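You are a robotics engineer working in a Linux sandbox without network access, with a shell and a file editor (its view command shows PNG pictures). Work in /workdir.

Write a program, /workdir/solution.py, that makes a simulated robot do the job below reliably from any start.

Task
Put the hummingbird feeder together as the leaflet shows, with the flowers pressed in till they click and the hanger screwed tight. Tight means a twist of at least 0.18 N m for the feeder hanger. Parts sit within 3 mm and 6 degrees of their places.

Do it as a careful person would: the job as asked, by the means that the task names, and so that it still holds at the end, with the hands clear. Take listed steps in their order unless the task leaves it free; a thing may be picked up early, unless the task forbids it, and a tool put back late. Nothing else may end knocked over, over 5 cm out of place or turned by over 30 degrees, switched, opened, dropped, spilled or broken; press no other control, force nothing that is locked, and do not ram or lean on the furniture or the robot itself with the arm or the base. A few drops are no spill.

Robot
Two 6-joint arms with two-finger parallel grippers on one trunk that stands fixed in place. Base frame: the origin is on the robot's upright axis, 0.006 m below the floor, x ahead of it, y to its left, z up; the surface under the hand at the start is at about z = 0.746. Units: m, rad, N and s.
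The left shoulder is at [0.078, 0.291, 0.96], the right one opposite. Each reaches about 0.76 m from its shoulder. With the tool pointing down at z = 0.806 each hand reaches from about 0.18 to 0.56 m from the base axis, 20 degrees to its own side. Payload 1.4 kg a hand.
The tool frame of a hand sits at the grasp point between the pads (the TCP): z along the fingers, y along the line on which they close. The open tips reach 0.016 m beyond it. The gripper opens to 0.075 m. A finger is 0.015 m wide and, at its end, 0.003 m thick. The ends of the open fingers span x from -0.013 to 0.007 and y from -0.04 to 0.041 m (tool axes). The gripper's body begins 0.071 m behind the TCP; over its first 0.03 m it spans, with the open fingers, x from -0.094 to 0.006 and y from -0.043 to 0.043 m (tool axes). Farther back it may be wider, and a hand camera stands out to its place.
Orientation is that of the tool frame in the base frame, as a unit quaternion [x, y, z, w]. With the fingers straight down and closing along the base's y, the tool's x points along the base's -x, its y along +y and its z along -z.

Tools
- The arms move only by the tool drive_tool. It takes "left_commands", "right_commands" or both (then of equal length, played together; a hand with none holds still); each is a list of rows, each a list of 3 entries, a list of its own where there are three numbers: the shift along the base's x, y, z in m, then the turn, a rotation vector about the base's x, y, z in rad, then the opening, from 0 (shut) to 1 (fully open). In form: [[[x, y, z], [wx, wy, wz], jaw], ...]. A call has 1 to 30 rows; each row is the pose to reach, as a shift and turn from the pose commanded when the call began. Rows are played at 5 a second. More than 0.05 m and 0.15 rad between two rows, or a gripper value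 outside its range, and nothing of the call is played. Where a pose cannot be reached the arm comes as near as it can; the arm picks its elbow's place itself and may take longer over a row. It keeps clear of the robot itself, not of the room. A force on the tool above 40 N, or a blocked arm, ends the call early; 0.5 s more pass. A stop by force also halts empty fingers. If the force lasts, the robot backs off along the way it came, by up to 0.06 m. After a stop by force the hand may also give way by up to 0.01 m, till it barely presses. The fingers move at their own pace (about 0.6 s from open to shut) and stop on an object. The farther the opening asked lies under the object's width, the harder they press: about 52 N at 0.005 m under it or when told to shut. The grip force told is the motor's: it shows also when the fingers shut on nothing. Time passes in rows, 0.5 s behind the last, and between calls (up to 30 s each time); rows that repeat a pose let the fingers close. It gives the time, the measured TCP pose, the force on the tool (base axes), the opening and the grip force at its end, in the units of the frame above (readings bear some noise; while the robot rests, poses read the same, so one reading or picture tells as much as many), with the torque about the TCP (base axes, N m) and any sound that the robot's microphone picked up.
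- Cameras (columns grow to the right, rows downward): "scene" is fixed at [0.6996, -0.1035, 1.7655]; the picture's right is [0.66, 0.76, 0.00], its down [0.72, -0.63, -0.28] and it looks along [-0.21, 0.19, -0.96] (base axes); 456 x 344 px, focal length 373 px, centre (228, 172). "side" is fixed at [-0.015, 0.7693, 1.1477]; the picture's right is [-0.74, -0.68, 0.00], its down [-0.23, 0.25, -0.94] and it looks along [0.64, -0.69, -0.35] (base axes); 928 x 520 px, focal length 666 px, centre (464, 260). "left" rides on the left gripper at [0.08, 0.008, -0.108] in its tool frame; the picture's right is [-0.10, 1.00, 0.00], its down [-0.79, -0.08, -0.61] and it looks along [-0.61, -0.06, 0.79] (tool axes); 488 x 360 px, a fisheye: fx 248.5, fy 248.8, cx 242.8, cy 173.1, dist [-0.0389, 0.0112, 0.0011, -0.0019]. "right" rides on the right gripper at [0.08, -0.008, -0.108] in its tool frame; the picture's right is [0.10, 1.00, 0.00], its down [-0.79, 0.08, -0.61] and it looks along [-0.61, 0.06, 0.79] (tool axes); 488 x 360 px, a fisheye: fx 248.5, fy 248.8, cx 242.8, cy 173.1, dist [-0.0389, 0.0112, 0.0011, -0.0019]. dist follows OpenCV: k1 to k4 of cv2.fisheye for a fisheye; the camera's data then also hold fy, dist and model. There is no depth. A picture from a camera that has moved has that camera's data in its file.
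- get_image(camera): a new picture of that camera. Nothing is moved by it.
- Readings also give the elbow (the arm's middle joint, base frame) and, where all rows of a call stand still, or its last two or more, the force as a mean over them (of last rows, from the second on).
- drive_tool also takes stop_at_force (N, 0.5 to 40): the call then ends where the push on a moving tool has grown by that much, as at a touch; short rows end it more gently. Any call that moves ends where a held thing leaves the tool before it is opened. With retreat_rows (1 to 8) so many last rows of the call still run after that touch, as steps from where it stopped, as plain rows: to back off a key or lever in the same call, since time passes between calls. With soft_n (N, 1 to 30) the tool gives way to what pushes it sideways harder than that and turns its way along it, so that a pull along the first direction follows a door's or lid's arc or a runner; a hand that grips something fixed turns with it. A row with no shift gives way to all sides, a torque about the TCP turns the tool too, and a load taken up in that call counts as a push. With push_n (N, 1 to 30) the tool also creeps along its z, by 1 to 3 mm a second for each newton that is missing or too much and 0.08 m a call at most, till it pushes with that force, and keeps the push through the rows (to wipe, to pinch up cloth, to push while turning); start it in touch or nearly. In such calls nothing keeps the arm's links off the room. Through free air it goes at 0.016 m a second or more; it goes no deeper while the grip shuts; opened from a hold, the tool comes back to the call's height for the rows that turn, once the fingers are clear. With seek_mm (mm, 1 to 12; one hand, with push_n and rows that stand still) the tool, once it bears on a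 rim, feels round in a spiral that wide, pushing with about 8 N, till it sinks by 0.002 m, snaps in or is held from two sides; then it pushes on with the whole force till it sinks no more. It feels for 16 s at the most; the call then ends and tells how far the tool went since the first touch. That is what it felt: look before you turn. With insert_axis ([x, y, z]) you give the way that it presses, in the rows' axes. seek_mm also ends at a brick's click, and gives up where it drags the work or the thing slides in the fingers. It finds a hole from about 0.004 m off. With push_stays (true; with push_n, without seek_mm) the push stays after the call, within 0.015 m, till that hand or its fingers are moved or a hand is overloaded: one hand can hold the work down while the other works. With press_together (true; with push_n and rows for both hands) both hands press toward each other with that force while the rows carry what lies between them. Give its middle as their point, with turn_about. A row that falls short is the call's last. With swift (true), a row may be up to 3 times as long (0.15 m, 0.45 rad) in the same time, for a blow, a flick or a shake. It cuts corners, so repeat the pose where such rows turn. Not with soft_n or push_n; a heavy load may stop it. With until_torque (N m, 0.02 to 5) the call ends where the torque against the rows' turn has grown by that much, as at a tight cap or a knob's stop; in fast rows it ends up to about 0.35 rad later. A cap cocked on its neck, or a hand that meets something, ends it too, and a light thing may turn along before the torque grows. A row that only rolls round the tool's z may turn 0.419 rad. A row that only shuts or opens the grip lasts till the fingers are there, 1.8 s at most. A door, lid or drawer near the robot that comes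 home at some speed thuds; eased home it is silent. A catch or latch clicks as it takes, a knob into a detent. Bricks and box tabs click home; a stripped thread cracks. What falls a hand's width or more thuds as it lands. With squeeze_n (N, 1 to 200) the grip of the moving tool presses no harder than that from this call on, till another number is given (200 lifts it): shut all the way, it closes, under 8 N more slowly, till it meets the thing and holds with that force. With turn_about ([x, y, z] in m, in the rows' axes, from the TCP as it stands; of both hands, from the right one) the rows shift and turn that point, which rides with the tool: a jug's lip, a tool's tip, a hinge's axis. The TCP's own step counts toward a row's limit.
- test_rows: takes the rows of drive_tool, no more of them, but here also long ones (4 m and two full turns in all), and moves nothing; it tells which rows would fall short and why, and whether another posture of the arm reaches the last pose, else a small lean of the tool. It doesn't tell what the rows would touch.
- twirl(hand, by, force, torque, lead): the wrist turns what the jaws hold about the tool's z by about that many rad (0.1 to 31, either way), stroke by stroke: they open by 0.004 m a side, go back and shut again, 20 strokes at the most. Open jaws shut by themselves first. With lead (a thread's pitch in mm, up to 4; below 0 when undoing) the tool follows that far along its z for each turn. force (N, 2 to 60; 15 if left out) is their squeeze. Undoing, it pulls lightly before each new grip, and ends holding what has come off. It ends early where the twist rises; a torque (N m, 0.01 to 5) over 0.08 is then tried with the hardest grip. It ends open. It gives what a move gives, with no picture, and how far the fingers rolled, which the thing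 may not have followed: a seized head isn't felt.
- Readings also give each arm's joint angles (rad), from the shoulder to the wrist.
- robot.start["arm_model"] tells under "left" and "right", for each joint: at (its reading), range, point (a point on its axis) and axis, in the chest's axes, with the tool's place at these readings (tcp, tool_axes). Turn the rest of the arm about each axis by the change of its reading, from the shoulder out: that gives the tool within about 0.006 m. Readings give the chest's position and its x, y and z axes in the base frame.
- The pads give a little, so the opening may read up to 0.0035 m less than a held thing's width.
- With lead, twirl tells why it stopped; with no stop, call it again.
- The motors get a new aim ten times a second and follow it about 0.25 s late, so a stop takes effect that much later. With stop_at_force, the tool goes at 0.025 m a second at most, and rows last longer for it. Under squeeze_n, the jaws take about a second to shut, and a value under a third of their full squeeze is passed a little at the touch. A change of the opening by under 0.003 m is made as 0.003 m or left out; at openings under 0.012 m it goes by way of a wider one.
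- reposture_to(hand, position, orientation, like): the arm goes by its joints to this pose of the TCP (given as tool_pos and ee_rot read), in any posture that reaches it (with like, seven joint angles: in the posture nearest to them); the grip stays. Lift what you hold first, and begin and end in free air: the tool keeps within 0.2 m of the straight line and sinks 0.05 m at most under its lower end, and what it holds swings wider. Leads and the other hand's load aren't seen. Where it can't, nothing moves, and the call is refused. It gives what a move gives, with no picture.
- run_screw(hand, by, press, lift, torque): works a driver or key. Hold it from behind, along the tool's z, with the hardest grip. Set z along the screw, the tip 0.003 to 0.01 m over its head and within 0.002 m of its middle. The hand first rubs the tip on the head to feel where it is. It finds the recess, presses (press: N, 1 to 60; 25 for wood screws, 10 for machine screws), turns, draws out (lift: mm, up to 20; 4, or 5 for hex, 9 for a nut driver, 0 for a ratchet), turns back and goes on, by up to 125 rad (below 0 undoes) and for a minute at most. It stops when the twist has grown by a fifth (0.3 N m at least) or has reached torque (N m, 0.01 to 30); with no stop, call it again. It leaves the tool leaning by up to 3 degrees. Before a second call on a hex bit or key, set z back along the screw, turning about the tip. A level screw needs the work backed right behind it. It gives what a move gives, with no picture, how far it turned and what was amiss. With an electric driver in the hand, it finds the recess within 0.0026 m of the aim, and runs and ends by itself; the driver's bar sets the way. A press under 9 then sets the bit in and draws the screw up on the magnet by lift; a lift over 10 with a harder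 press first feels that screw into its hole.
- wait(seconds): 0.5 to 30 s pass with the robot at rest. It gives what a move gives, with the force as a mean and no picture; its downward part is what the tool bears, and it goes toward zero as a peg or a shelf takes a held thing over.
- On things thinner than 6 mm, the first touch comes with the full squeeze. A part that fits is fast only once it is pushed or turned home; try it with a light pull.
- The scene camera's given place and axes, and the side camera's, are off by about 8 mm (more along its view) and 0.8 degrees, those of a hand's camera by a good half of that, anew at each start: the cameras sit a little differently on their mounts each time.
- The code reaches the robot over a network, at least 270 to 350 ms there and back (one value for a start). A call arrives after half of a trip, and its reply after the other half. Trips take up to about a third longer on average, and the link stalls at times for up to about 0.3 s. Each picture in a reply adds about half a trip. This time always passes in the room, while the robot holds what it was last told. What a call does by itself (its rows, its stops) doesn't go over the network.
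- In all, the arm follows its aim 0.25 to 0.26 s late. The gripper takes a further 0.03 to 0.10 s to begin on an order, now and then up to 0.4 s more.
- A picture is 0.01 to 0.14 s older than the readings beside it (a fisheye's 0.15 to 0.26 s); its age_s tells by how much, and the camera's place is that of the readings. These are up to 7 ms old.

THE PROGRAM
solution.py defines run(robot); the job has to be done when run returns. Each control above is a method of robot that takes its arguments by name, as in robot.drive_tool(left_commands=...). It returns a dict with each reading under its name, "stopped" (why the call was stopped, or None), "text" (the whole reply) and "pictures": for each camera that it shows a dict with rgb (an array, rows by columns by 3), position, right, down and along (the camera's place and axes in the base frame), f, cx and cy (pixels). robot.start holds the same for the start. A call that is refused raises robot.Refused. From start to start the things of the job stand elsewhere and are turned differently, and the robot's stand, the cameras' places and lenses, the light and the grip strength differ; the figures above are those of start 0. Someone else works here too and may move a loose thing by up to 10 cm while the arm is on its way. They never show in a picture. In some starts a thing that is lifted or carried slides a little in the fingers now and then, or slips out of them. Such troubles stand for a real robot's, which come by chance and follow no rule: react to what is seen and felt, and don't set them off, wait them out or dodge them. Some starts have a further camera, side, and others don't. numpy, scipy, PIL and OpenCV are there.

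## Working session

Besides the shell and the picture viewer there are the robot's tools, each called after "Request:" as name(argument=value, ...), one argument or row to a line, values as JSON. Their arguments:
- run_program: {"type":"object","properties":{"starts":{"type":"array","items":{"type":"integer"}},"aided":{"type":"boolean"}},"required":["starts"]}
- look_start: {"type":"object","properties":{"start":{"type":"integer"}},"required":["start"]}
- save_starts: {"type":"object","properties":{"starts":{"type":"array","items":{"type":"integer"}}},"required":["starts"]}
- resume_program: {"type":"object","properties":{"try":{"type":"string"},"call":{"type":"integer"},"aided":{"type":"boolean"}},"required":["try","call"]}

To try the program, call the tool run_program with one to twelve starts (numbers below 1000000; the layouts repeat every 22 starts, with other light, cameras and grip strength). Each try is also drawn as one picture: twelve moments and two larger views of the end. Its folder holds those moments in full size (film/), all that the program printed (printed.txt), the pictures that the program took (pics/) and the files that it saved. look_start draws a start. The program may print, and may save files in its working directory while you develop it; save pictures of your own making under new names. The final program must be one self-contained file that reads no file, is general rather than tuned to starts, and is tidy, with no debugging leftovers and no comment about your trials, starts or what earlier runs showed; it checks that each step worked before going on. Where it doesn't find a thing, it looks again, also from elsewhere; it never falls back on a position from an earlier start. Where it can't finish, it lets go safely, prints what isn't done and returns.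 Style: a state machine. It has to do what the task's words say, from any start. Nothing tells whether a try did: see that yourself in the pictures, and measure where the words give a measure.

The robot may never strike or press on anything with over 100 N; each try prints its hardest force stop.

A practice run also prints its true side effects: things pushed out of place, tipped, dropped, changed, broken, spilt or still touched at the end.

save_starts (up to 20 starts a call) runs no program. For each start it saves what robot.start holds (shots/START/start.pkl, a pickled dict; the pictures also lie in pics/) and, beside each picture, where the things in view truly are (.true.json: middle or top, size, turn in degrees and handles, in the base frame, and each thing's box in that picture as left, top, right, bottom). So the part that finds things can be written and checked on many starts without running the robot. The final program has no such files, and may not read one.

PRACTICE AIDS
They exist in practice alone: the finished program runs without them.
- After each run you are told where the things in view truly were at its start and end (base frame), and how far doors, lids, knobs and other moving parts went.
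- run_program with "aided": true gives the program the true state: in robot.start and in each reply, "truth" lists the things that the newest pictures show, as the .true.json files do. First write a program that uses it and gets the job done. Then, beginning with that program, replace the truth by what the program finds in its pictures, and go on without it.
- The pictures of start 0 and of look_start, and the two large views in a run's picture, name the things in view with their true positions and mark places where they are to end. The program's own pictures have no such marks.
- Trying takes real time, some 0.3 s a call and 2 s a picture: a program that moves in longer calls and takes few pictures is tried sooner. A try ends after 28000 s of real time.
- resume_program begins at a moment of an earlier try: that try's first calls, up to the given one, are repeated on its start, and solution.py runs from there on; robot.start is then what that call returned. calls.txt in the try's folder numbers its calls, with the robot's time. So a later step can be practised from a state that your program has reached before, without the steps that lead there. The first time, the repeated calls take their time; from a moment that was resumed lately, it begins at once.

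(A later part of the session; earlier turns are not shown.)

```bash
cd /workdir; mkdir -p dev; cat > dev/common.py <<'E'
import pickle, json, glob, numpy as np, cv2, os
def load(s): return pickle.load(open(f'/workdir/shots/{s}/start.pkl','rb'))
def truth(s):
    out={}
    for f in glob.glob(f'/workdir/shots/{s}/pics/*.true.json'):
        for t in json.load(open(f))['things']:
            out[(t['name'],tuple(t['centre']))]=t
    return sorted(out.values(),key=lambda t:t['name'])
E
cd dev; python3 -c "
from common import *
d=load(0)
for k,v in d.items():
    if k=='pictures':
        for c,p in v.items(): print(c,{a:(b if a!='rgb' else b.shape) for a,b in p.items()})
    else: print(k,':',v)
for s in range(24):
    d=load(s); print(s,list(d['pictures']), d['left_tool_pos'],d['right_tool_pos'], d['chest position'])
    for t in truth(s): print('   ',t['name'],t['centre'],t['size'],t['yaw'],t['tilt'],t['foot_top_z'])
"
python3 -c "
import cv2
im=cv2.imread('/workdir/shots/0/pics/000_side.png')
cv2.imwrite('/workdir/dev/a.png',cv2.resize(im[85:360,85:425],None,fx=4,fy=4,interpolation=cv2.INTER_CUBIC))
cv2.imwrite('/workdir/dev/b.png',cv2.resize(im[225:500,315:725],None,fx=4,fy=4,interpolation=cv2.INTER_CUBIC))
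"
```

```text
stopped : None
text : t: 0.0
left_tool_pos: [0.2884, 0.1677, 0.9918]
left_ee_rot: [0.0, 1.0, -0.004, -0.002]
left_wrist_force: [-0.5, 0.5, -0.2]
left_moment: [0.02, 0.02, 0.01]
left_grip_width: 0.0751
left_grasp_force: 0.1
left_joint angles: [0.449, 0.117, 0.0, 1.656, 1.368, 1.564, 0.449]
left_elbow: [0.106, 0.2779, 1.222]
right_tool_pos: [0.3171, -0.1044, 0.9694]
right_ee_rot: [-0.001, 1.0, 0.005, 0.001]
right_wrist_force: [-0.4, 0.9, -0.5]
right_moment: [-0.03, 0.03, 0.0]
right_grip_width: 0.0751
right_grasp_force: 0.1
right_joint angles: [0.572, 0.328, 0.0, 1.484, 1.323, 1.564, 0.571]
right_elbow: [0.1482, -0.243, 1.2102]
chest position: [-0.0001, -0.0, 0.9598]
chest axes: [[1.0, 0.0, 0.0], [0.0, 1.0, 0.0], [0.0, 0.0, 1.0]]
t : 0.0
left_tool_pos : [0.2884, 0.1677, 0.9918]
left_ee_rot : [0.0, 1.0, -0.004, -0.002]
left_wrist_force : [-0.5, 0.5, -0.2]
left_moment : [0.02, 0.02, 0.01]
left_grip_width : 0.0751
left_grasp_force : 0.1
left_joint angles : [0.449, 0.117, 0.0, 1.656, 1.368, 1.564, 0.449]
left_elbow : [0.106, 0.2779, 1.222]
right_tool_pos : [0.3171, -0.1044, 0.9694]
right_ee_rot : [-0.001, 1.0, 0.005, 0.001]
right_wrist_force : [-0.4, 0.9, -0.5]
right_moment : [-0.03, 0.03, 0.0]
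right_grip_width : 0.0751
right_grasp_force : 0.1
right_joint angles : [0.572, 0.328, 0.0, 1.484, 1.323, 1.564, 0.571]
right_elbow : [0.1482, -0.243, 1.2102]
chest position : [-0.0001, -0.0, 0.9598]
chest axes : [[1.0, 0.0, 0.0], [0.0, 1.0, 0.0], [0.0, 0.0, 1.0]]
scene {'position': array([ 0.6996, -0.1035,  1.7655]), 'right': array([0.6552, 0.7555, 0.    ]), 'down': array([ 0.7245, -0.6283, -0.2836]), 'along': array([-0.2142,  0.1858, -0.959 ]), 'f': 373.2, 'cx': 228.0, 'cy': 172.0, 'age_s': 0.088, 'rgb': (344, 456, 3)}
right {'position': array([ 0.2365, -0.1136,  1.0768]), 'right': array([-0.0994,  0.995 ,  0.0107]), 'down': array([0.7857, 0.0719, 0.6144]), 'along': array([ 0.6105,  0.0694, -0.789 ]), 'f': 248.5, 'cx': 242.8, 'cy': 173.1, 'fy': 248.8, 'dist': array([-0.0389,  0.0112,  0.0011, -0.0019]), 'model': 'fisheye', 'age_s': 0.232, 'rgb': (360, 488, 3)}
left {'position': array([0.2089, 0.1747, 1.1001]), 'right': array([ 0.0976,  0.9952, -0.0058]), 'down': array([ 0.7891, -0.0738,  0.6099]), 'along': array([ 0.6066, -0.0641, -0.7924]), 'f': 248.5, 'cx': 242.8, 'cy': 173.1, 'fy': 248.8, 'dist': array([-0.0389,  0.0112,  0.0011, -0.0019]), 'model': 'fisheye', 'age_s': 0.194, 'rgb': (360, 488, 3)}
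side {'position': array([-0.015 ,  0.7693,  1.1477]), 'right': array([-0.7358, -0.6772,  0.    ]), 'down': array([-0.234 ,  0.2542, -0.9384]), 'along': array([ 0.6355, -0.6905, -0.3455]), 'f': 665.5, 'cx': 464.0, 'cy': 260.0, 'age_s': 0.108, 'rgb': (520, 928, 3)}
arm_model : {'left': {'at': [0.44855, 0.11659, 0.0, 1.65614, 1.36851, 1.56347, 0.44838], 'range': [[-2.58309, 3.01942], [-1.53589, 2.05949], [0.0, 0.0], [0.03491, 3.05433], [-1.53589, 1.53589], [0.03491, 3.10669], [-2.05949, 2.05949]], 'point': [[0.06, 0.3, -0.0409], [0.078, 0.2913, 0.0], [0.078, 0.2913, 0.0], [0.1057, 0.278, 0.2622], [0.3328, 0.1687, 0.2718], [0.3684, 0.1516, 0.1978], [0.3327, 0.1685, 0.1625]], 'axis': [[0.0, 0.0, -1.0], [0.4337, 0.9011, 0.0], [0.0, 0.0, 0.0], [0.4337, 0.9011, 0.0], [0.4337, 0.9011, 0.0], [0.9011, -0.4337, 0.0002], [0.003, 0.0067, 1.0]], 'slides': [False, False, False, False, False, False, False], 'tcp': [0.2883, 0.1676, 0.0317], 'tool_axes': [[-1.0, 0.0002, 0.003], [0.0002, 1.0, -0.0067], [-0.003, -0.0067, -1.0]]}, 'right': {'at': [0.57264, 0.32812, 0.0, 1.4837, 1.32261, 1.56347, 0.5709], 'range': [[-2.58309, 3.01942], [-1.53589, 2.05949], [0.0, 0.0], [0.03491, 3.05433], [-1.53589, 1.53589], [0.03491, 3.10669], [-2.05949, 2.05949]], 'point': [[0.06, -0.3, -0.0409], [0.0768, -0.2891, 0.0], [0.0768, -0.2891, 0.0], [0.1483, -0.243, 0.2499], [0.3603, -0.1064, 0.2497], [0.3939, -0.0847, 0.176], [0.3608, -0.1057, 0.1404]], 'axis': [[0.0, 0.0, 1.0], [-0.5419, 0.8405, 0.0], [0.0, 0.0, 0.0], [-0.5419, 0.8405, 0.0], [-0.5419, 0.8405, 0.0], [-0.8404, -0.5419, -0.0073], [0.0022, 0.01, -0.9999]], 'slides': [False, False, False, False, False, False, False], 'tcp': [0.3171, -0.1045, 0.0093], 'tool_axes': [[-1.0, -0.0017, -0.0022], [-0.0017, 0.9999, 0.01], [0.0022, 0.01, -0.9999]]}}
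0 ['scene', 'right', 'left', 'side'] [0.2884, 0.1677, 0.9918] [0.3171, -0.1044, 0.9694] [-0.0001, -0.0, 0.9598]
    ant guard [0.691, 0.015, 0.754] [0.048, 0.048, 0.016] 79.0 0 [0.746, 0.762]
    feeder cover [0.413, 0.407, 0.762] [0.136, 0.136, 0.031] -171.0 0 [0.746, 0.777]
    feeder dish [0.564, 0.196, 0.787] [0.187, 0.187, 0.081] 179.0 0 [0.746, 0.827]
    feeder flower [0.54, 0.05, 0.758] [0.024, 0.024, 0.023] 109.0 0 [0.746, 0.769]
    feeder flower [0.574, -0.005, 0.758] [0.024, 0.024, 0.023] 52.0 0 [0.746, 0.769]
    feeder flower [0.377, -0.046, 0.758] [0.024, 0.024, 0.023] -145.0 180 [0.746, 0.769]
    feeder flower [0.529, -0.257, 0.758] [0.024, 0.024, 0.023] 62.0 0 [0.746, 0.769]
    feeder flower [0.404, -0.225, 0.758] [0.024, 0.024, 0.023] -165.0 0 [0.746, 0.769]
    feeder hanger [0.384, 0.131, 0.756] [0.028, 0.028, 0.074] 11.0 102 [0.734, 0.777]
1 ['scene', 'right', 'left', 'side'] [0.3228, 0.0873, 0.9543] [0.3272, -0.2201, 0.9758] [-0.0001, 0.0001, 0.9599]
    ant guard [0.425, -0.314, 0.74] [0.048, 0.048, 0.016] -163.0 0 [0.732, 0.748]
    feeder cover [0.49, 0.303, 0.747] [0.136, 0.136, 0.031] -60.0 0 [0.732, 0.763]
    feeder dish [0.477, 0.077, 0.772] [0.187, 0.187, 0.081] -88.0 0 [0.732, 0.813]
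    feeder flower [0.697, -0.206, 0.743] [0.024, 0.024, 0.023] -32.0 0 [0.732, 0.755]
    feeder flower [0.57, -0.054, 0.743] [0.024, 0.024, 0.023] -128.0 0 [0.732, 0.755]
    feeder flower [0.645, -0.03, 0.743] [0.024, 0.024, 0.023] 26.0 0 [0.732, 0.755]
    feeder flower [0.65, -0.097, 0.743] [0.024, 0.024, 0.023] 143.0 0 [0.732, 0.755]
    feeder flower [0.384, -0.239, 0.743] [0.024, 0.024, 0.023] -129.0 0 [0.732, 0.755]
    feeder hanger [0.405, -0.104, 0.741] [0.028, 0.028, 0.074] -45.0 102 [0.719, 0.762]
2 ['scene', 'right', 'left', 'side'] [0.3121, 0.3619, 0.9615] [0.2776, -0.2807, 0.9635] [0.0001, -0.0002, 0.96]
    ant guard [0.575, -0.434, 0.748] [0.048, 0.048, 0.016] 156.0 0 [0.74, 0.756]
    feeder cover [0.557, 0.22, 0.756] [0.136, 0.136, 0.031] -96.0 0 [0.74, 0.771]
    feeder dish [0.49, -0.049, 0.781] [0.187, 0.187, 0.081] 84.0 0 [0.74, 0.821]
    feeder flower [0.518, -0.185, 0.752] [0.024, 0.024, 0.023] -112.0 0 [0.74, 0.763]
    feeder flower [0.433, -0.416, 0.752] [0.024, 0.024, 0.023] 87.0 0 [0.74, 0.763]
    feeder flower [0.744, -0.135, 0.752] [0.024, 0.024, 0.023] -86.0 0 [0.74, 0.763]
    feeder flower [0.361, -0.205, 0.752] [0.024, 0.024, 0.023] -26.0 0 [0.74, 0.763]
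    feeder flower [0.746, -0.068, 0.752] [0.024, 0.024, 0.023] -141.0 0 [0.74, 0.763]
    feeder hanger [0.598, -0.282, 0.75] [0.028, 0.028, 0.074] -10.0 102 [0.728, 0.771]
3 ['scene', 'right', 'left', 'side'] [0.2778, 0.4421, 1.0107] [0.2972, -0.1534, 1.0131] [-0.0002, 0.0003, 0.9598]
    ant guard [0.456, -0.103, 0.742] [0.048, 0.048, 0.016] -103.0 0 [0.734, 0.75]
    feeder cover [0.552, 0.355, 0.75] [0.136, 0.136, 0.031] 151.0 0 [0.734, 0.765]
    feeder dish [0.613, 0.114, 0.775] [0.187, 0.187, 0.081] -156.0 0 [0.734, 0.815]
    feeder flower [0.576, -0.043, 0.746] [0.024, 0.024, 0.023] 48.0 0 [0.734, 0.757]
    feeder flower [0.469, -0.222, 0.746] [0.024, 0.024, 0.023] -140.0 0 [0.734, 0.757]
    feeder flower [0.403, 0.128, 0.746] [0.024, 0.024, 0.023] 46.0 0 [0.734, 0.757]
    feeder flower [0.371, 0.061, 0.746] [0.024, 0.024, 0.023] -66.0 0 [0.734, 0.757]
    feeder flower [0.453, 0.062, 0.746] [0.024, 0.024, 0.023] -76.0 0 [0.734, 0.757]
    feeder hanger [0.664, -0.259, 0.743] [0.028, 0.028, 0.074] -120.0 102 [0.722, 0.765]
4 ['scene', 'right', 'left', 'side'] [0.2956, 0.1548, 1.0092] [0.2609, -0.463, 0.9614] [-0.0001, -0.0001, 0.9601]
    ant guard [0.538, -0.024, 0.748] [0.048, 0.048, 0.016] -143.0 0 [0.74, 0.756]
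    feeder cover [0.398, 0.366, 0.756] [0.136, 0.136, 0.031] 119.0 0 [0.74, 0.771]
    feeder dish [0.503, 0.139, 0.781] [0.187, 0.187, 0.081] 176.0 0 [0.74, 0.821]
    feeder flower [0.484, -0.281, 0.752] [0.024, 0.024, 0.023] 119.0 0 [0.74, 0.763]
    feeder flower [0.529, -0.145, 0.752] [0.024, 0.024, 0.023] 102.0 0 [0.74, 0.763]
    feeder flower [0.647, -0.262, 0.752] [0.024, 0.024, 0.023] 119.0 0 [0.74, 0.763]
    feeder flower [0.726, -0.092, 0.752] [0.024, 0.024, 0.023] -6.0 0 [0.74, 0.763]
    feeder flower [0.34, -0.072, 0.752] [0.024, 0.024, 0.023] -45.0 0 [0.74, 0.763]
    feeder hanger [0.419, -0.05, 0.75] [0.028, 0.028, 0.074] -31.0 102 [0.728, 0.771]
5 ['scene', 'right', 'left', 'side'] [0.2854, 0.172, 1.0057] [0.3137, -0.1114, 0.9606] [0.0002, 0.0001, 0.9599]
    ant guard [0.51, -0.017, 0.746] [0.048, 0.048, 0.016] -32.0 0 [0.738, 0.754]
    feeder cover [0.536, 0.422, 0.753] [0.136, 0.136, 0.031] 70.0 0 [0.738, 0.769]
    feeder dish [0.54, 0.209, 0.778] [0.187, 0.187, 0.081] 91.0 0 [0.738, 0.819]
    feeder flower [0.291, 0.061, 0.749] [0.024, 0.024, 0.023] -15.0 0 [0.738, 0.761]
    feeder flower [0.515, 0.057, 0.749] [0.024, 0.024, 0.023] -159.0 0 [0.738, 0.761]
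    feeder flower [0.471, -0.207, 0.749] [0.024, 0.024, 0.023] 160.0 0 [0.738, 0.761]
    feeder flower [0.361, 0.158, 0.749] [0.024, 0.024, 0.023] 158.0 0 [0.738, 0.761]
    feeder flower [0.372, -0.144, 0.749] [0.024, 0.024, 0.023] 105.0 0 [0.738, 0.761]
    feeder hanger [0.378, -0.253, 0.747] [0.028, 0.028, 0.074] -38.0 102 [0.725, 0.768]
6 ['scene', 'right', 'left', 'side'] [0.3441, 0.1899, 0.9575] [0.316, -0.109, 0.9573] [0.0001, -0.0001, 0.9599]
    ant guard [0.626, -0.094, 0.742] [0.048, 0.048, 0.016] -133.0 0 [0.734, 0.75]
    feeder cover [0.523, 0.504, 0.75] [0.136, 0.136, 0.031] 24.0 0 [0.734, 0.765]
    feeder dish [0.39, 0.226, 0.775] [0.187, 0.187, 0.081] -15.0 0 [0.734, 0.815]
    feeder flower [0.502, 0.104, 0.746] [0.024, 0.024, 0.023] 3.0 180 [0.734, 0.757]
    feeder flower [0.524, -0.124, 0.746] [0.024, 0.024, 0.023] -6.0 0 [0.734, 0.757]
    feeder flower [0.596, -0.005, 0.746] [0.024, 0.024, 0.023] -11.0 0 [0.734, 0.757]
    feeder flower [0.537, -0.24, 0.746] [0.024, 0.024, 0.023] -119.0 0 [0.734, 0.757]
    feeder flower [0.44, 0.025, 0.746] [0.024, 0.024, 0.023] -130.0 0 [0.734, 0.757]
    feeder hanger [0.335, 0.003, 0.744] [0.028, 0.028, 0.074] 77.0 102 [0.722, 0.765]
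7 ['scene', 'right', 'left', 'side'] [0.2532, 0.0998, 1.0221] [0.3389, -0.2022, 0.9594] [0.0, 0.0001, 0.9601]
    ant guard [0.491, -0.278, 0.745] [0.048, 0.048, 0.016] -126.0 0 [0.737, 0.753]
    feeder cover [0.724, 0.317, 0.752] [0.136, 0.136, 0.031] 100.0 0 [0.737, 0.768]
    feeder dish [0.377, 0.112, 0.777] [0.187, 0.187, 0.081] -43.0 0 [0.737, 0.818]
    feeder flower [0.59, -0.196, 0.748] [0.024, 0.024, 0.023] -84.0 0 [0.737, 0.76]
    feeder flower [0.578, -0.125, 0.748] [0.024, 0.024, 0.023] -60.0 0 [0.737, 0.76]
    feeder flower [0.546, 0.118, 0.748] [0.024, 0.024, 0.023] -73.0 0 [0.737, 0.76]
    feeder flower [0.364, -0.078, 0.748] [0.024, 0.024, 0.023] 40.0 0 [0.737, 0.76]
    feeder flower [0.435, -0.061, 0.748] [0.024, 0.024, 0.023] 163.0 0 [0.737, 0.76]
    feeder hanger [0.655, 0.009, 0.746] [0.028, 0.028, 0.074] 48.0 102 [0.725, 0.767]
8 ['scene', 'right', 'left', 'side'] [0.2719, -0.0125, 0.9558] [0.3317, -0.3012, 0.9551] [0.0, 0.0, 0.96]
    ant guard [0.52, -0.228, 0.74] [0.048, 0.048, 0.016] -26.0 0 [0.732, 0.748]
    feeder cover [0.534, 0.217, 0.747] [0.136, 0.136, 0.031] -106.0 0 [0.732, 0.763]
    feeder dish [0.469, -0.039, 0.772] [0.187, 0.187, 0.081] 60.0 0 [0.732, 0.813]
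    feeder flower [0.452, -0.383, 0.743] [0.024, 0.024, 0.023] -19.0 0 [0.732, 0.755]
    feeder flower [0.577, -0.358, 0.743] [0.024, 0.024, 0.023] -104.0 0 [0.732, 0.755]
    feeder flower [0.603, -0.233, 0.743] [0.024, 0.024, 0.023] 158.0 0 [0.732, 0.755]
    feeder flower [0.686, -0.284, 0.743] [0.024, 0.024, 0.023] -123.0 0 [0.732, 0.755]
    feeder flower [0.692, -0.177, 0.743] [0.024, 0.024, 0.023] -32.0 0 [0.732, 0.755]
    feeder hanger [0.554, -0.428, 0.741] [0.028, 0.028, 0.074] 169.0 102 [0.72, 0.763]
9 ['scene', 'right', 'left', 'side'] [0.3027, 0.1432, 0.9832] [0.2753, -0.4432, 0.9843] [0.0, -0.0001, 0.9601]
    ant guard [0.605, -0.02, 0.739] [0.048, 0.048, 0.016] 171.0 0 [0.731, 0.747]
    feeder cover [0.582, 0.402, 0.747] [0.136, 0.136, 0.031] 53.0 0 [0.731, 0.762]
    feeder dish [0.622, 0.173, 0.772] [0.187, 0.187, 0.081] 0.0 0 [0.731, 0.812]
    feeder flower [0.396, -0.163, 0.743] [0.024, 0.024, 0.023] 60.0 0 [0.731, 0.754]
    feeder flower [0.347, 0.022, 0.743] [0.024, 0.024, 0.023] 68.0 0 [0.731, 0.754]
    feeder flower [0.56, -0.233, 0.743] [0.024, 0.024, 0.023] -164.0 0 [0.731, 0.754]
    feeder flower [0.524, -0.253, 0.743] [0.024, 0.024, 0.023] -22.0 180 [0.731, 0.754]
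    feeder flower [0.322, -0.299, 0.743] [0.024, 0.024, 0.023] 172.0 0 [0.731, 0.754]
    feeder hanger [0.407, 0.164, 0.741] [0.028, 0.028, 0.074] 19.0 102 [0.719, 0.762]
10 ['scene', 'right', 'left', 'side'] [0.3519, 0.1853, 0.9544] [0.3044, -0.1351, 0.9538] [-0.0001, 0.0001, 0.9598]
    ant guard [0.536, -0.15, 0.738] [0.048, 0.048, 0.016] 119.0 0 [0.73, 0.746]
    feeder cover [0.448, 0.407, 0.746] [0.136, 0.136, 0.031] 151.0 0 [0.73, 0.761]
    feeder dish [0.469, 0.11, 0.771] [0.187, 0.187, 0.081] -103.0 0 [0.73, 0.811]
    feeder flower [0.673, 0.042, 0.742] [0.024, 0.024, 0.023] -83.0 0 [0.73, 0.753]
    feeder flower [0.615, 0.039, 0.742] [0.024, 0.024, 0.023] -162.0 0 [0.73, 0.753]
    feeder flower [0.417, -0.146, 0.742] [0.024, 0.024, 0.023] 122.0 0 [0.73, 0.753]
    feeder flower [0.348, -0.036, 0.742] [0.024, 0.024, 0.023] 103.0 0 [0.73, 0.753]
    feeder flower [0.263, -0.026, 0.742] [0.024, 0.024, 0.023] -24.0 0 [0.73, 0.753]
    feeder hanger [0.677, 0.18, 0.74] [0.028, 0.028, 0.074] -138.0 102 [0.718, 0.761]
11 ['scene', 'right', 'left', 'side'] [0.2709, 0.0362, 0.9571] [0.32, -0.2316, 0.9564] [0.0002, -0.0, 0.9599]
    ant guard [0.596, -0.156, 0.741] [0.048, 0.048, 0.016] -139.0 0 [0.733, 0.749]
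    feeder cover [0.387, 0.342, 0.748] [0.136, 0.136, 0.031] 4.0 0 [0.733, 0.764]
    feeder dish [0.486, 0.085, 0.773] [0.187, 0.187, 0.081] -35.0 0 [0.733, 0.814]
    feeder flower [0.379, -0.096, 0.744] [0.024, 0.024, 0.023] 47.0 0 [0.733, 0.756]
    feeder flower [0.607, -0.233, 0.744] [0.024, 0.024, 0.023] -19.0 0 [0.733, 0.756]
    feeder flower [0.38, -0.403, 0.744] [0.024, 0.024, 0.023] -6.0 0 [0.733, 0.756]
    feeder flower [0.282, -0.193, 0.744] [0.024, 0.024, 0.023] -131.0 0 [0.733, 0.756]
    feeder flower [0.536, -0.289, 0.744] [0.024, 0.024, 0.023] 36.0 0 [0.733, 0.756]
    feeder hanger [0.5, -0.12, 0.742] [0.028, 0.028, 0.074] -167.0 102 [0.721, 0.764]
12 ['scene', 'right', 'left', 'side'] [0.3008, 0.4188, 1.0052] [0.2704, 0.037, 0.9663] [-0.0, -0.0, 0.9602]
    ant guard [0.296, 0.436, 0.753] [0.048, 0.048, 0.016] -34.0 0 [0.745, 0.761]
    feeder cover [0.081, 0.61, 0.76] [0.136, 0.136, 0.031] -91.0 0 [0.745, 0.776]
    feeder dish [0.395, 0.573, 0.785] [0.187, 0.187, 0.081] 40.0 0 [0.745, 0.826]
    feeder flower [0.204, 0.376, 0.756] [0.024, 0.024, 0.023] -111.0 0 [0.745, 0.768]
    feeder flower [0.661, 0.363, 0.756] [0.024, 0.024, 0.023] 135.0 0 [0.745, 0.768]
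    feeder flower [0.415, 0.41, 0.756] [0.024, 0.024, 0.023] 156.0 0 [0.745, 0.768]
    feeder flower [0.519, 0.076, 0.756] [0.024, 0.024, 0.023] -50.0 0 [0.745, 0.768]
    feeder flower [0.25, 0.262, 0.756] [0.024, 0.024, 0.023] -71.0 0 [0.745, 0.768]
    feeder hanger [0.495, 0.384, 0.754] [0.028, 0.028, 0.074] 31.0 102 [0.733, 0.775]
13 ['scene', 'right', 'left', 'side'] [0.3214, 0.0878, 0.9599] [0.3353, -0.2063, 0.9603] [-0.0, -0.0001, 0.9601]
    ant guard [0.647, -0.104, 0.746] [0.048, 0.048, 0.016] 154.0 0 [0.738, 0.754]
    feeder cover [0.542, 0.38, 0.753] [0.136, 0.136, 0.031] 9.0 0 [0.738, 0.769]
    feeder dish [0.574, 0.073, 0.778] [0.187, 0.187, 0.081] 76.0 0 [0.738, 0.819]
    feeder flower [0.382, -0.315, 0.749] [0.024, 0.024, 0.023] -26.0 0 [0.738, 0.761]
    feeder flower [0.541, -0.231, 0.749] [0.024, 0.024, 0.023] -59.0 180 [0.738, 0.761]
    feeder flower [0.29, -0.068, 0.749] [0.024, 0.024, 0.023] -152.0 0 [0.738, 0.761]
    feeder flower [0.403, 0.021, 0.749] [0.024, 0.024, 0.023] 157.0 0 [0.738, 0.761]
    feeder flower [0.293, 0.052, 0.749] [0.024, 0.024, 0.023] 147.0 0 [0.738, 0.761]
    feeder hanger [0.296, -0.307, 0.747] [0.028, 0.028, 0.074] 18.0 102 [0.726, 0.768]
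14 ['scene', 'right', 'left', 'side'] [0.3029, 0.1403, 0.9921] [0.3127, -0.1145, 0.957] [0.0, -0.0001, 0.9601]
    ant guard [0.59, 0.0, 0.742] [0.048, 0.048, 0.016] 169.0 0 [0.734, 0.75]
    feeder cover [0.558, 0.37, 0.75] [0.136, 0.136, 0.031] -74.0 0 [0.734, 0.765]
    feeder dish [0.421, 0.16, 0.775] [0.187, 0.187, 0.081] -107.0 0 [0.734, 0.815]
    feeder flower [0.329, -0.178, 0.746] [0.024, 0.024, 0.023] 128.0 0 [0.734, 0.757]
    feeder flower [0.516, -0.157, 0.746] [0.024, 0.024, 0.023] -64.0 0 [0.734, 0.757]
    feeder flower [0.421, -0.151, 0.746] [0.024, 0.024, 0.023] 31.0 0 [0.734, 0.757]
    feeder flower [0.348, -0.118, 0.746] [0.024, 0.024, 0.023] -50.0 0 [0.734, 0.757]
    feeder flower [0.547, -0.213, 0.746] [0.024, 0.024, 0.023] 85.0 0 [0.734, 0.757]
    feeder hanger [0.345, -0.03, 0.743] [0.028, 0.028, 0.074] -67.0 102 [0.722, 0.765]
15 ['scene', 'right', 'left', 'side'] [0.304, 0.1378, 0.9547] [0.2585, -0.0856, 1.0177] [0.0001, 0.0001, 0.96]
    ant guard [0.688, -0.037, 0.74] [0.048, 0.048, 0.016] 162.0 0 [0.732, 0.748]
    feeder cover [0.55, 0.345, 0.747] [0.136, 0.136, 0.031] 14.0 0 [0.732, 0.763]
    feeder dish [0.419, 0.133, 0.772] [0.187, 0.187, 0.081] 15.0 0 [0.732, 0.813]
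    feeder flower [0.382, -0.221, 0.743] [0.024, 0.024, 0.023] -13.0 0 [0.732, 0.755]
    feeder flower [0.618, 0.095, 0.743] [0.024, 0.024, 0.023] 92.0 0 [0.732, 0.755]
    feeder flower [0.575, 0.04, 0.743] [0.024, 0.024, 0.023] -37.0 0 [0.732, 0.755]
    feeder flower [0.361, -0.077, 0.743] [0.024, 0.024, 0.023] -150.0 0 [0.732, 0.755]
    feeder flower [0.545, -0.22, 0.743] [0.024, 0.024, 0.023] -132.0 180 [0.732, 0.755]
    feeder hanger [0.342, -0.274, 0.741] [0.028, 0.028, 0.074] -119.0 102 [0.719, 0.762]
16 ['scene', 'right', 'left', 'side'] [0.2627, 0.0702, 1.002] [0.3173, -0.2327, 0.985] [0.0001, 0.0001, 0.96]
    ant guard [0.581, -0.082, 0.743] [0.048, 0.048, 0.016] 104.0 0 [0.735, 0.751]
    feeder cover [0.515, 0.315, 0.75] [0.136, 0.136, 0.031] 15.0 0 [0.734, 0.765]
    feeder dish [0.487, 0.082, 0.775] [0.187, 0.187, 0.081] 23.0 0 [0.734, 0.815]
    feeder flower [0.377, -0.167, 0.746] [0.024, 0.024, 0.023] 53.0 0 [0.734, 0.757]
    feeder flower [0.459, -0.239, 0.743] [0.024, 0.024, 0.023] -67.0 73 [0.724, 0.762]
    feeder flower [0.313, -0.227, 0.746] [0.024, 0.024, 0.023] 6.0 0 [0.734, 0.757]
    feeder flower [0.68, -0.274, 0.746] [0.024, 0.024, 0.023] 143.0 0 [0.734, 0.757]
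    feeder flower [0.649, -0.06, 0.746] [0.024, 0.024, 0.023] -1.0 0 [0.734, 0.757]
    feeder hanger [0.566, -0.24, 0.744] [0.028, 0.028, 0.074] 31.0 102 [0.722, 0.765]
17 ['scene', 'right', 'left', 'side'] [0.3476, 0.2721, 0.97] [0.2637, -0.0742, 0.992] [0.0001, -0.0001, 0.9601]
    ant guard [0.622, -0.024, 0.755] [0.048, 0.048, 0.016] -77.0 0 [0.747, 0.763]
    feeder cover [0.419, 0.446, 0.763] [0.136, 0.136, 0.031] -113.0 0 [0.747, 0.778]
    feeder dish [0.563, 0.185, 0.788] [0.187, 0.187, 0.081] -30.0 0 [0.747, 0.828]
    feeder flower [0.407, 0.056, 0.759] [0.024, 0.024, 0.023] 144.0 0 [0.747, 0.77]
    feeder flower [0.398, 0.171, 0.759] [0.024, 0.024, 0.023] 140.0 0 [0.747, 0.77]
    feeder flower [0.376, 0.268, 0.759] [0.024, 0.024, 0.023] -106.0 0 [0.747, 0.77]
    feeder flower [0.299, 0.199, 0.759] [0.024, 0.024, 0.023] -27.0 0 [0.747, 0.77]
    feeder flower [0.638, -0.243, 0.759] [0.024, 0.024, 0.023] 25.0 0 [0.747, 0.77]
    feeder hanger [0.445, -0.184, 0.756] [0.028, 0.028, 0.074] 126.0 102 [0.735, 0.778]
18 ['scene', 'right', 'left', 'side'] [0.2663, 0.0573, 1.0083] [0.3265, -0.2678, 0.9552] [-0.0, 0.0, 0.96]
    ant guard [0.63, -0.232, 0.74] [0.048, 0.048, 0.016] -109.0 0 [0.732, 0.748]
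    feeder cover [0.557, 0.329, 0.747] [0.136, 0.136, 0.031] 72.0 0 [0.732, 0.763]
    feeder dish [0.574, 0.061, 0.772] [0.187, 0.187, 0.081] 177.0 0 [0.732, 0.813]
    feeder flower [0.536, -0.264, 0.743] [0.024, 0.024, 0.023] 139.0 180 [0.732, 0.755]
    feeder flower [0.404, -0.255, 0.743] [0.024, 0.024, 0.023] 161.0 0 [0.732, 0.755]
    feeder flower [0.593, -0.303, 0.743] [0.024, 0.024, 0.023] 15.0 0 [0.732, 0.755]
    feeder flower [0.489, -0.115, 0.743] [0.024, 0.024, 0.023] 118.0 0 [0.732, 0.755]
    feeder flower [0.346, 0.037, 0.743] [0.024, 0.024, 0.023] -130.0 0 [0.732, 0.755]
    feeder hanger [0.369, -0.351, 0.741] [0.028, 0.028, 0.074] -66.0 102 [0.72, 0.763]
19 ['scene', 'right', 'left', 'side'] [0.2852, 0.4307, 0.9579] [0.2785, -0.1839, 1.0269] [-0.0001, -0.0001, 0.9599]
    ant guard [0.383, -0.265, 0.745] [0.048, 0.048, 0.016] 103.0 0 [0.737, 0.753]
    feeder cover [0.5, 0.343, 0.753] [0.136, 0.136, 0.031] -65.0 0 [0.737, 0.768]
    feeder dish [0.603, -0.033, 0.778] [0.187, 0.187, 0.081] -104.0 0 [0.737, 0.818]
    feeder flower [0.574, 0.163, 0.749] [0.024, 0.024, 0.023] -14.0 0 [0.737, 0.76]
    feeder flower [0.567, 0.209, 0.749] [0.024, 0.024, 0.023] -1.0 0 [0.737, 0.76]
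    feeder flower [0.271, -0.124, 0.749] [0.024, 0.024, 0.023] 162.0 0 [0.737, 0.76]
    feeder flower [0.369, -0.141, 0.749] [0.024, 0.024, 0.023] 112.0 0 [0.737, 0.76]
    feeder flower [0.395, 0.181, 0.749] [0.024, 0.024, 0.023] 174.0 0 [0.737, 0.76]
    feeder hanger [0.607, -0.263, 0.747] [0.028, 0.028, 0.074] 26.0 102 [0.725, 0.768]
20 ['scene', 'right', 'left', 'side'] [0.3297, 0.2164, 0.9977] [0.3079, -0.1264, 0.9629] [0.0001, -0.0, 0.9601]
    ant guard [0.567, 0.186, 0.748] [0.048, 0.048, 0.016] -101.0 0 [0.74, 0.756]
    feeder cover [0.656, 0.352, 0.755] [0.136, 0.136, 0.031] -119.0 0 [0.74, 0.771]
    feeder dish [0.417, 0.178, 0.78] [0.187, 0.187, 0.081] 2.0 0 [0.74, 0.821]
    feeder flower [0.588, 0.048, 0.751] [0.024, 0.024, 0.023] 155.0 0 [0.74, 0.763]
    feeder flower [0.424, -0.055, 0.751] [0.024, 0.024, 0.023] 122.0 0 [0.74, 0.763]
    feeder flower [0.375, 0.03, 0.751] [0.024, 0.024, 0.023] -137.0 0 [0.74, 0.763]
    feeder flower [0.725, 0.02, 0.751] [0.024, 0.024, 0.023] 61.0 0 [0.74, 0.763]
    feeder flower [0.492, -0.039, 0.751] [0.024, 0.024, 0.023] -17.0 0 [0.74, 0.763]
    feeder hanger [0.425, -0.18, 0.749] [0.028, 0.028, 0.074] -120.0 102 [0.728, 0.771]
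21 ['scene', 'right', 'left', 'side'] [0.2937, 0.1581, 0.9706] [0.3079, -0.1263, 0.9702] [-0.0001, -0.0001, 0.96]
    ant guard [0.637, 0.166, 0.756] [0.048, 0.048, 0.016] 71.0 0 [0.748, 0.764]
    feeder cover [0.599, 0.413, 0.763] [0.136, 0.136, 0.031] 0.0 0 [0.747, 0.778]
    feeder dish [0.468, 0.117, 0.788] [0.187, 0.187, 0.081] -115.0 0 [0.747, 0.828]
    feeder flower [0.482, -0.19, 0.759] [0.024, 0.024, 0.023] -94.0 0 [0.747, 0.77]
    feeder flower [0.304, 0.077, 0.759] [0.024, 0.024, 0.023] -52.0 0 [0.747, 0.77]
    feeder flower [0.657, 0.086, 0.759] [0.024, 0.024, 0.023] -156.0 0 [0.747, 0.77]
    feeder flower [0.515, -0.079, 0.759] [0.024, 0.024, 0.023] -4.0 0 [0.747, 0.77]
    feeder flower [0.36, -0.209, 0.759] [0.024, 0.024, 0.023] -129.0 0 [0.747, 0.77]
    feeder hanger [0.476, -0.312, 0.757] [0.028, 0.028, 0.074] -120.0 102 [0.735, 0.778]
22 ['scene', 'right', 'left', 'side'] [0.2874, 0.1691, 1.0231] [0.3198, -0.0988, 0.9573] [-0.0001, 0.0001, 0.9603]
    ant guard [0.691, 0.015, 0.743] [0.048, 0.048, 0.016] 79.0 0 [0.735, 0.751]
    feeder cover [0.413, 0.406, 0.75] [0.136, 0.136, 0.031] -171.0 0 [0.734, 0.765]
    feeder dish [0.564, 0.195, 0.775] [0.187, 0.187, 0.081] 179.0 0 [0.734, 0.815]
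    feeder flower [0.54, 0.05, 0.746] [0.024, 0.024, 0.023] 109.0 0 [0.734, 0.757]
    feeder flower [0.574, -0.005, 0.746] [0.024, 0.024, 0.023] 52.0 0 [0.734, 0.757]
    feeder flower [0.377, -0.046, 0.746] [0.024, 0.024, 0.023] -145.0 180 [0.734, 0.757]
    feeder flower [0.529, -0.257, 0.746] [0.024, 0.024, 0.023] 62.0 0 [0.734, 0.757]
    feeder flower [0.404, -0.225, 0.746] [0.024, 0.024, 0.023] -165.0 0 [0.734, 0.757]
    feeder hanger [0.384, 0.131, 0.744] [0.028, 0.028, 0.074] 11.0 102 [0.722, 0.765]
23 ['scene', 'right', 'left', 'side'] [0.3158, 0.1053, 0.9585] [0.3009, -0.1444, 0.9817] [0.0, -0.0, 0.9599]
    ant guard [0.425, -0.314, 0.743] [0.048, 0.048, 0.016] -163.0 0 [0.735, 0.751]
    feeder cover [0.49, 0.303, 0.75] [0.136, 0.136, 0.031] -60.0 0 [0.735, 0.766]
    feeder dish [0.477, 0.077, 0.775] [0.187, 0.187, 0.081] -88.0 0 [0.735, 0.816]
    feeder flower [0.697, -0.206, 0.746] [0.024, 0.024, 0.023] -32.0 0 [0.735, 0.758]
    feeder flower [0.57, -0.054, 0.746] [0.024, 0.024, 0.023] -128.0 0 [0.735, 0.758]
    feeder flower [0.645, -0.03, 0.746] [0.024, 0.024, 0.023] 26.0 0 [0.735, 0.758]
    feeder flower [0.65, -0.097, 0.746] [0.024, 0.024, 0.023] 143.0 0 [0.735, 0.758]
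    feeder flower [0.384, -0.239, 0.746] [0.024, 0.024, 0.023] -129.0 0 [0.735, 0.758]
    feeder hanger [0.405, -0.104, 0.744] [0.028, 0.028, 0.074] -45.0 102 [0.723, 0.766]
```

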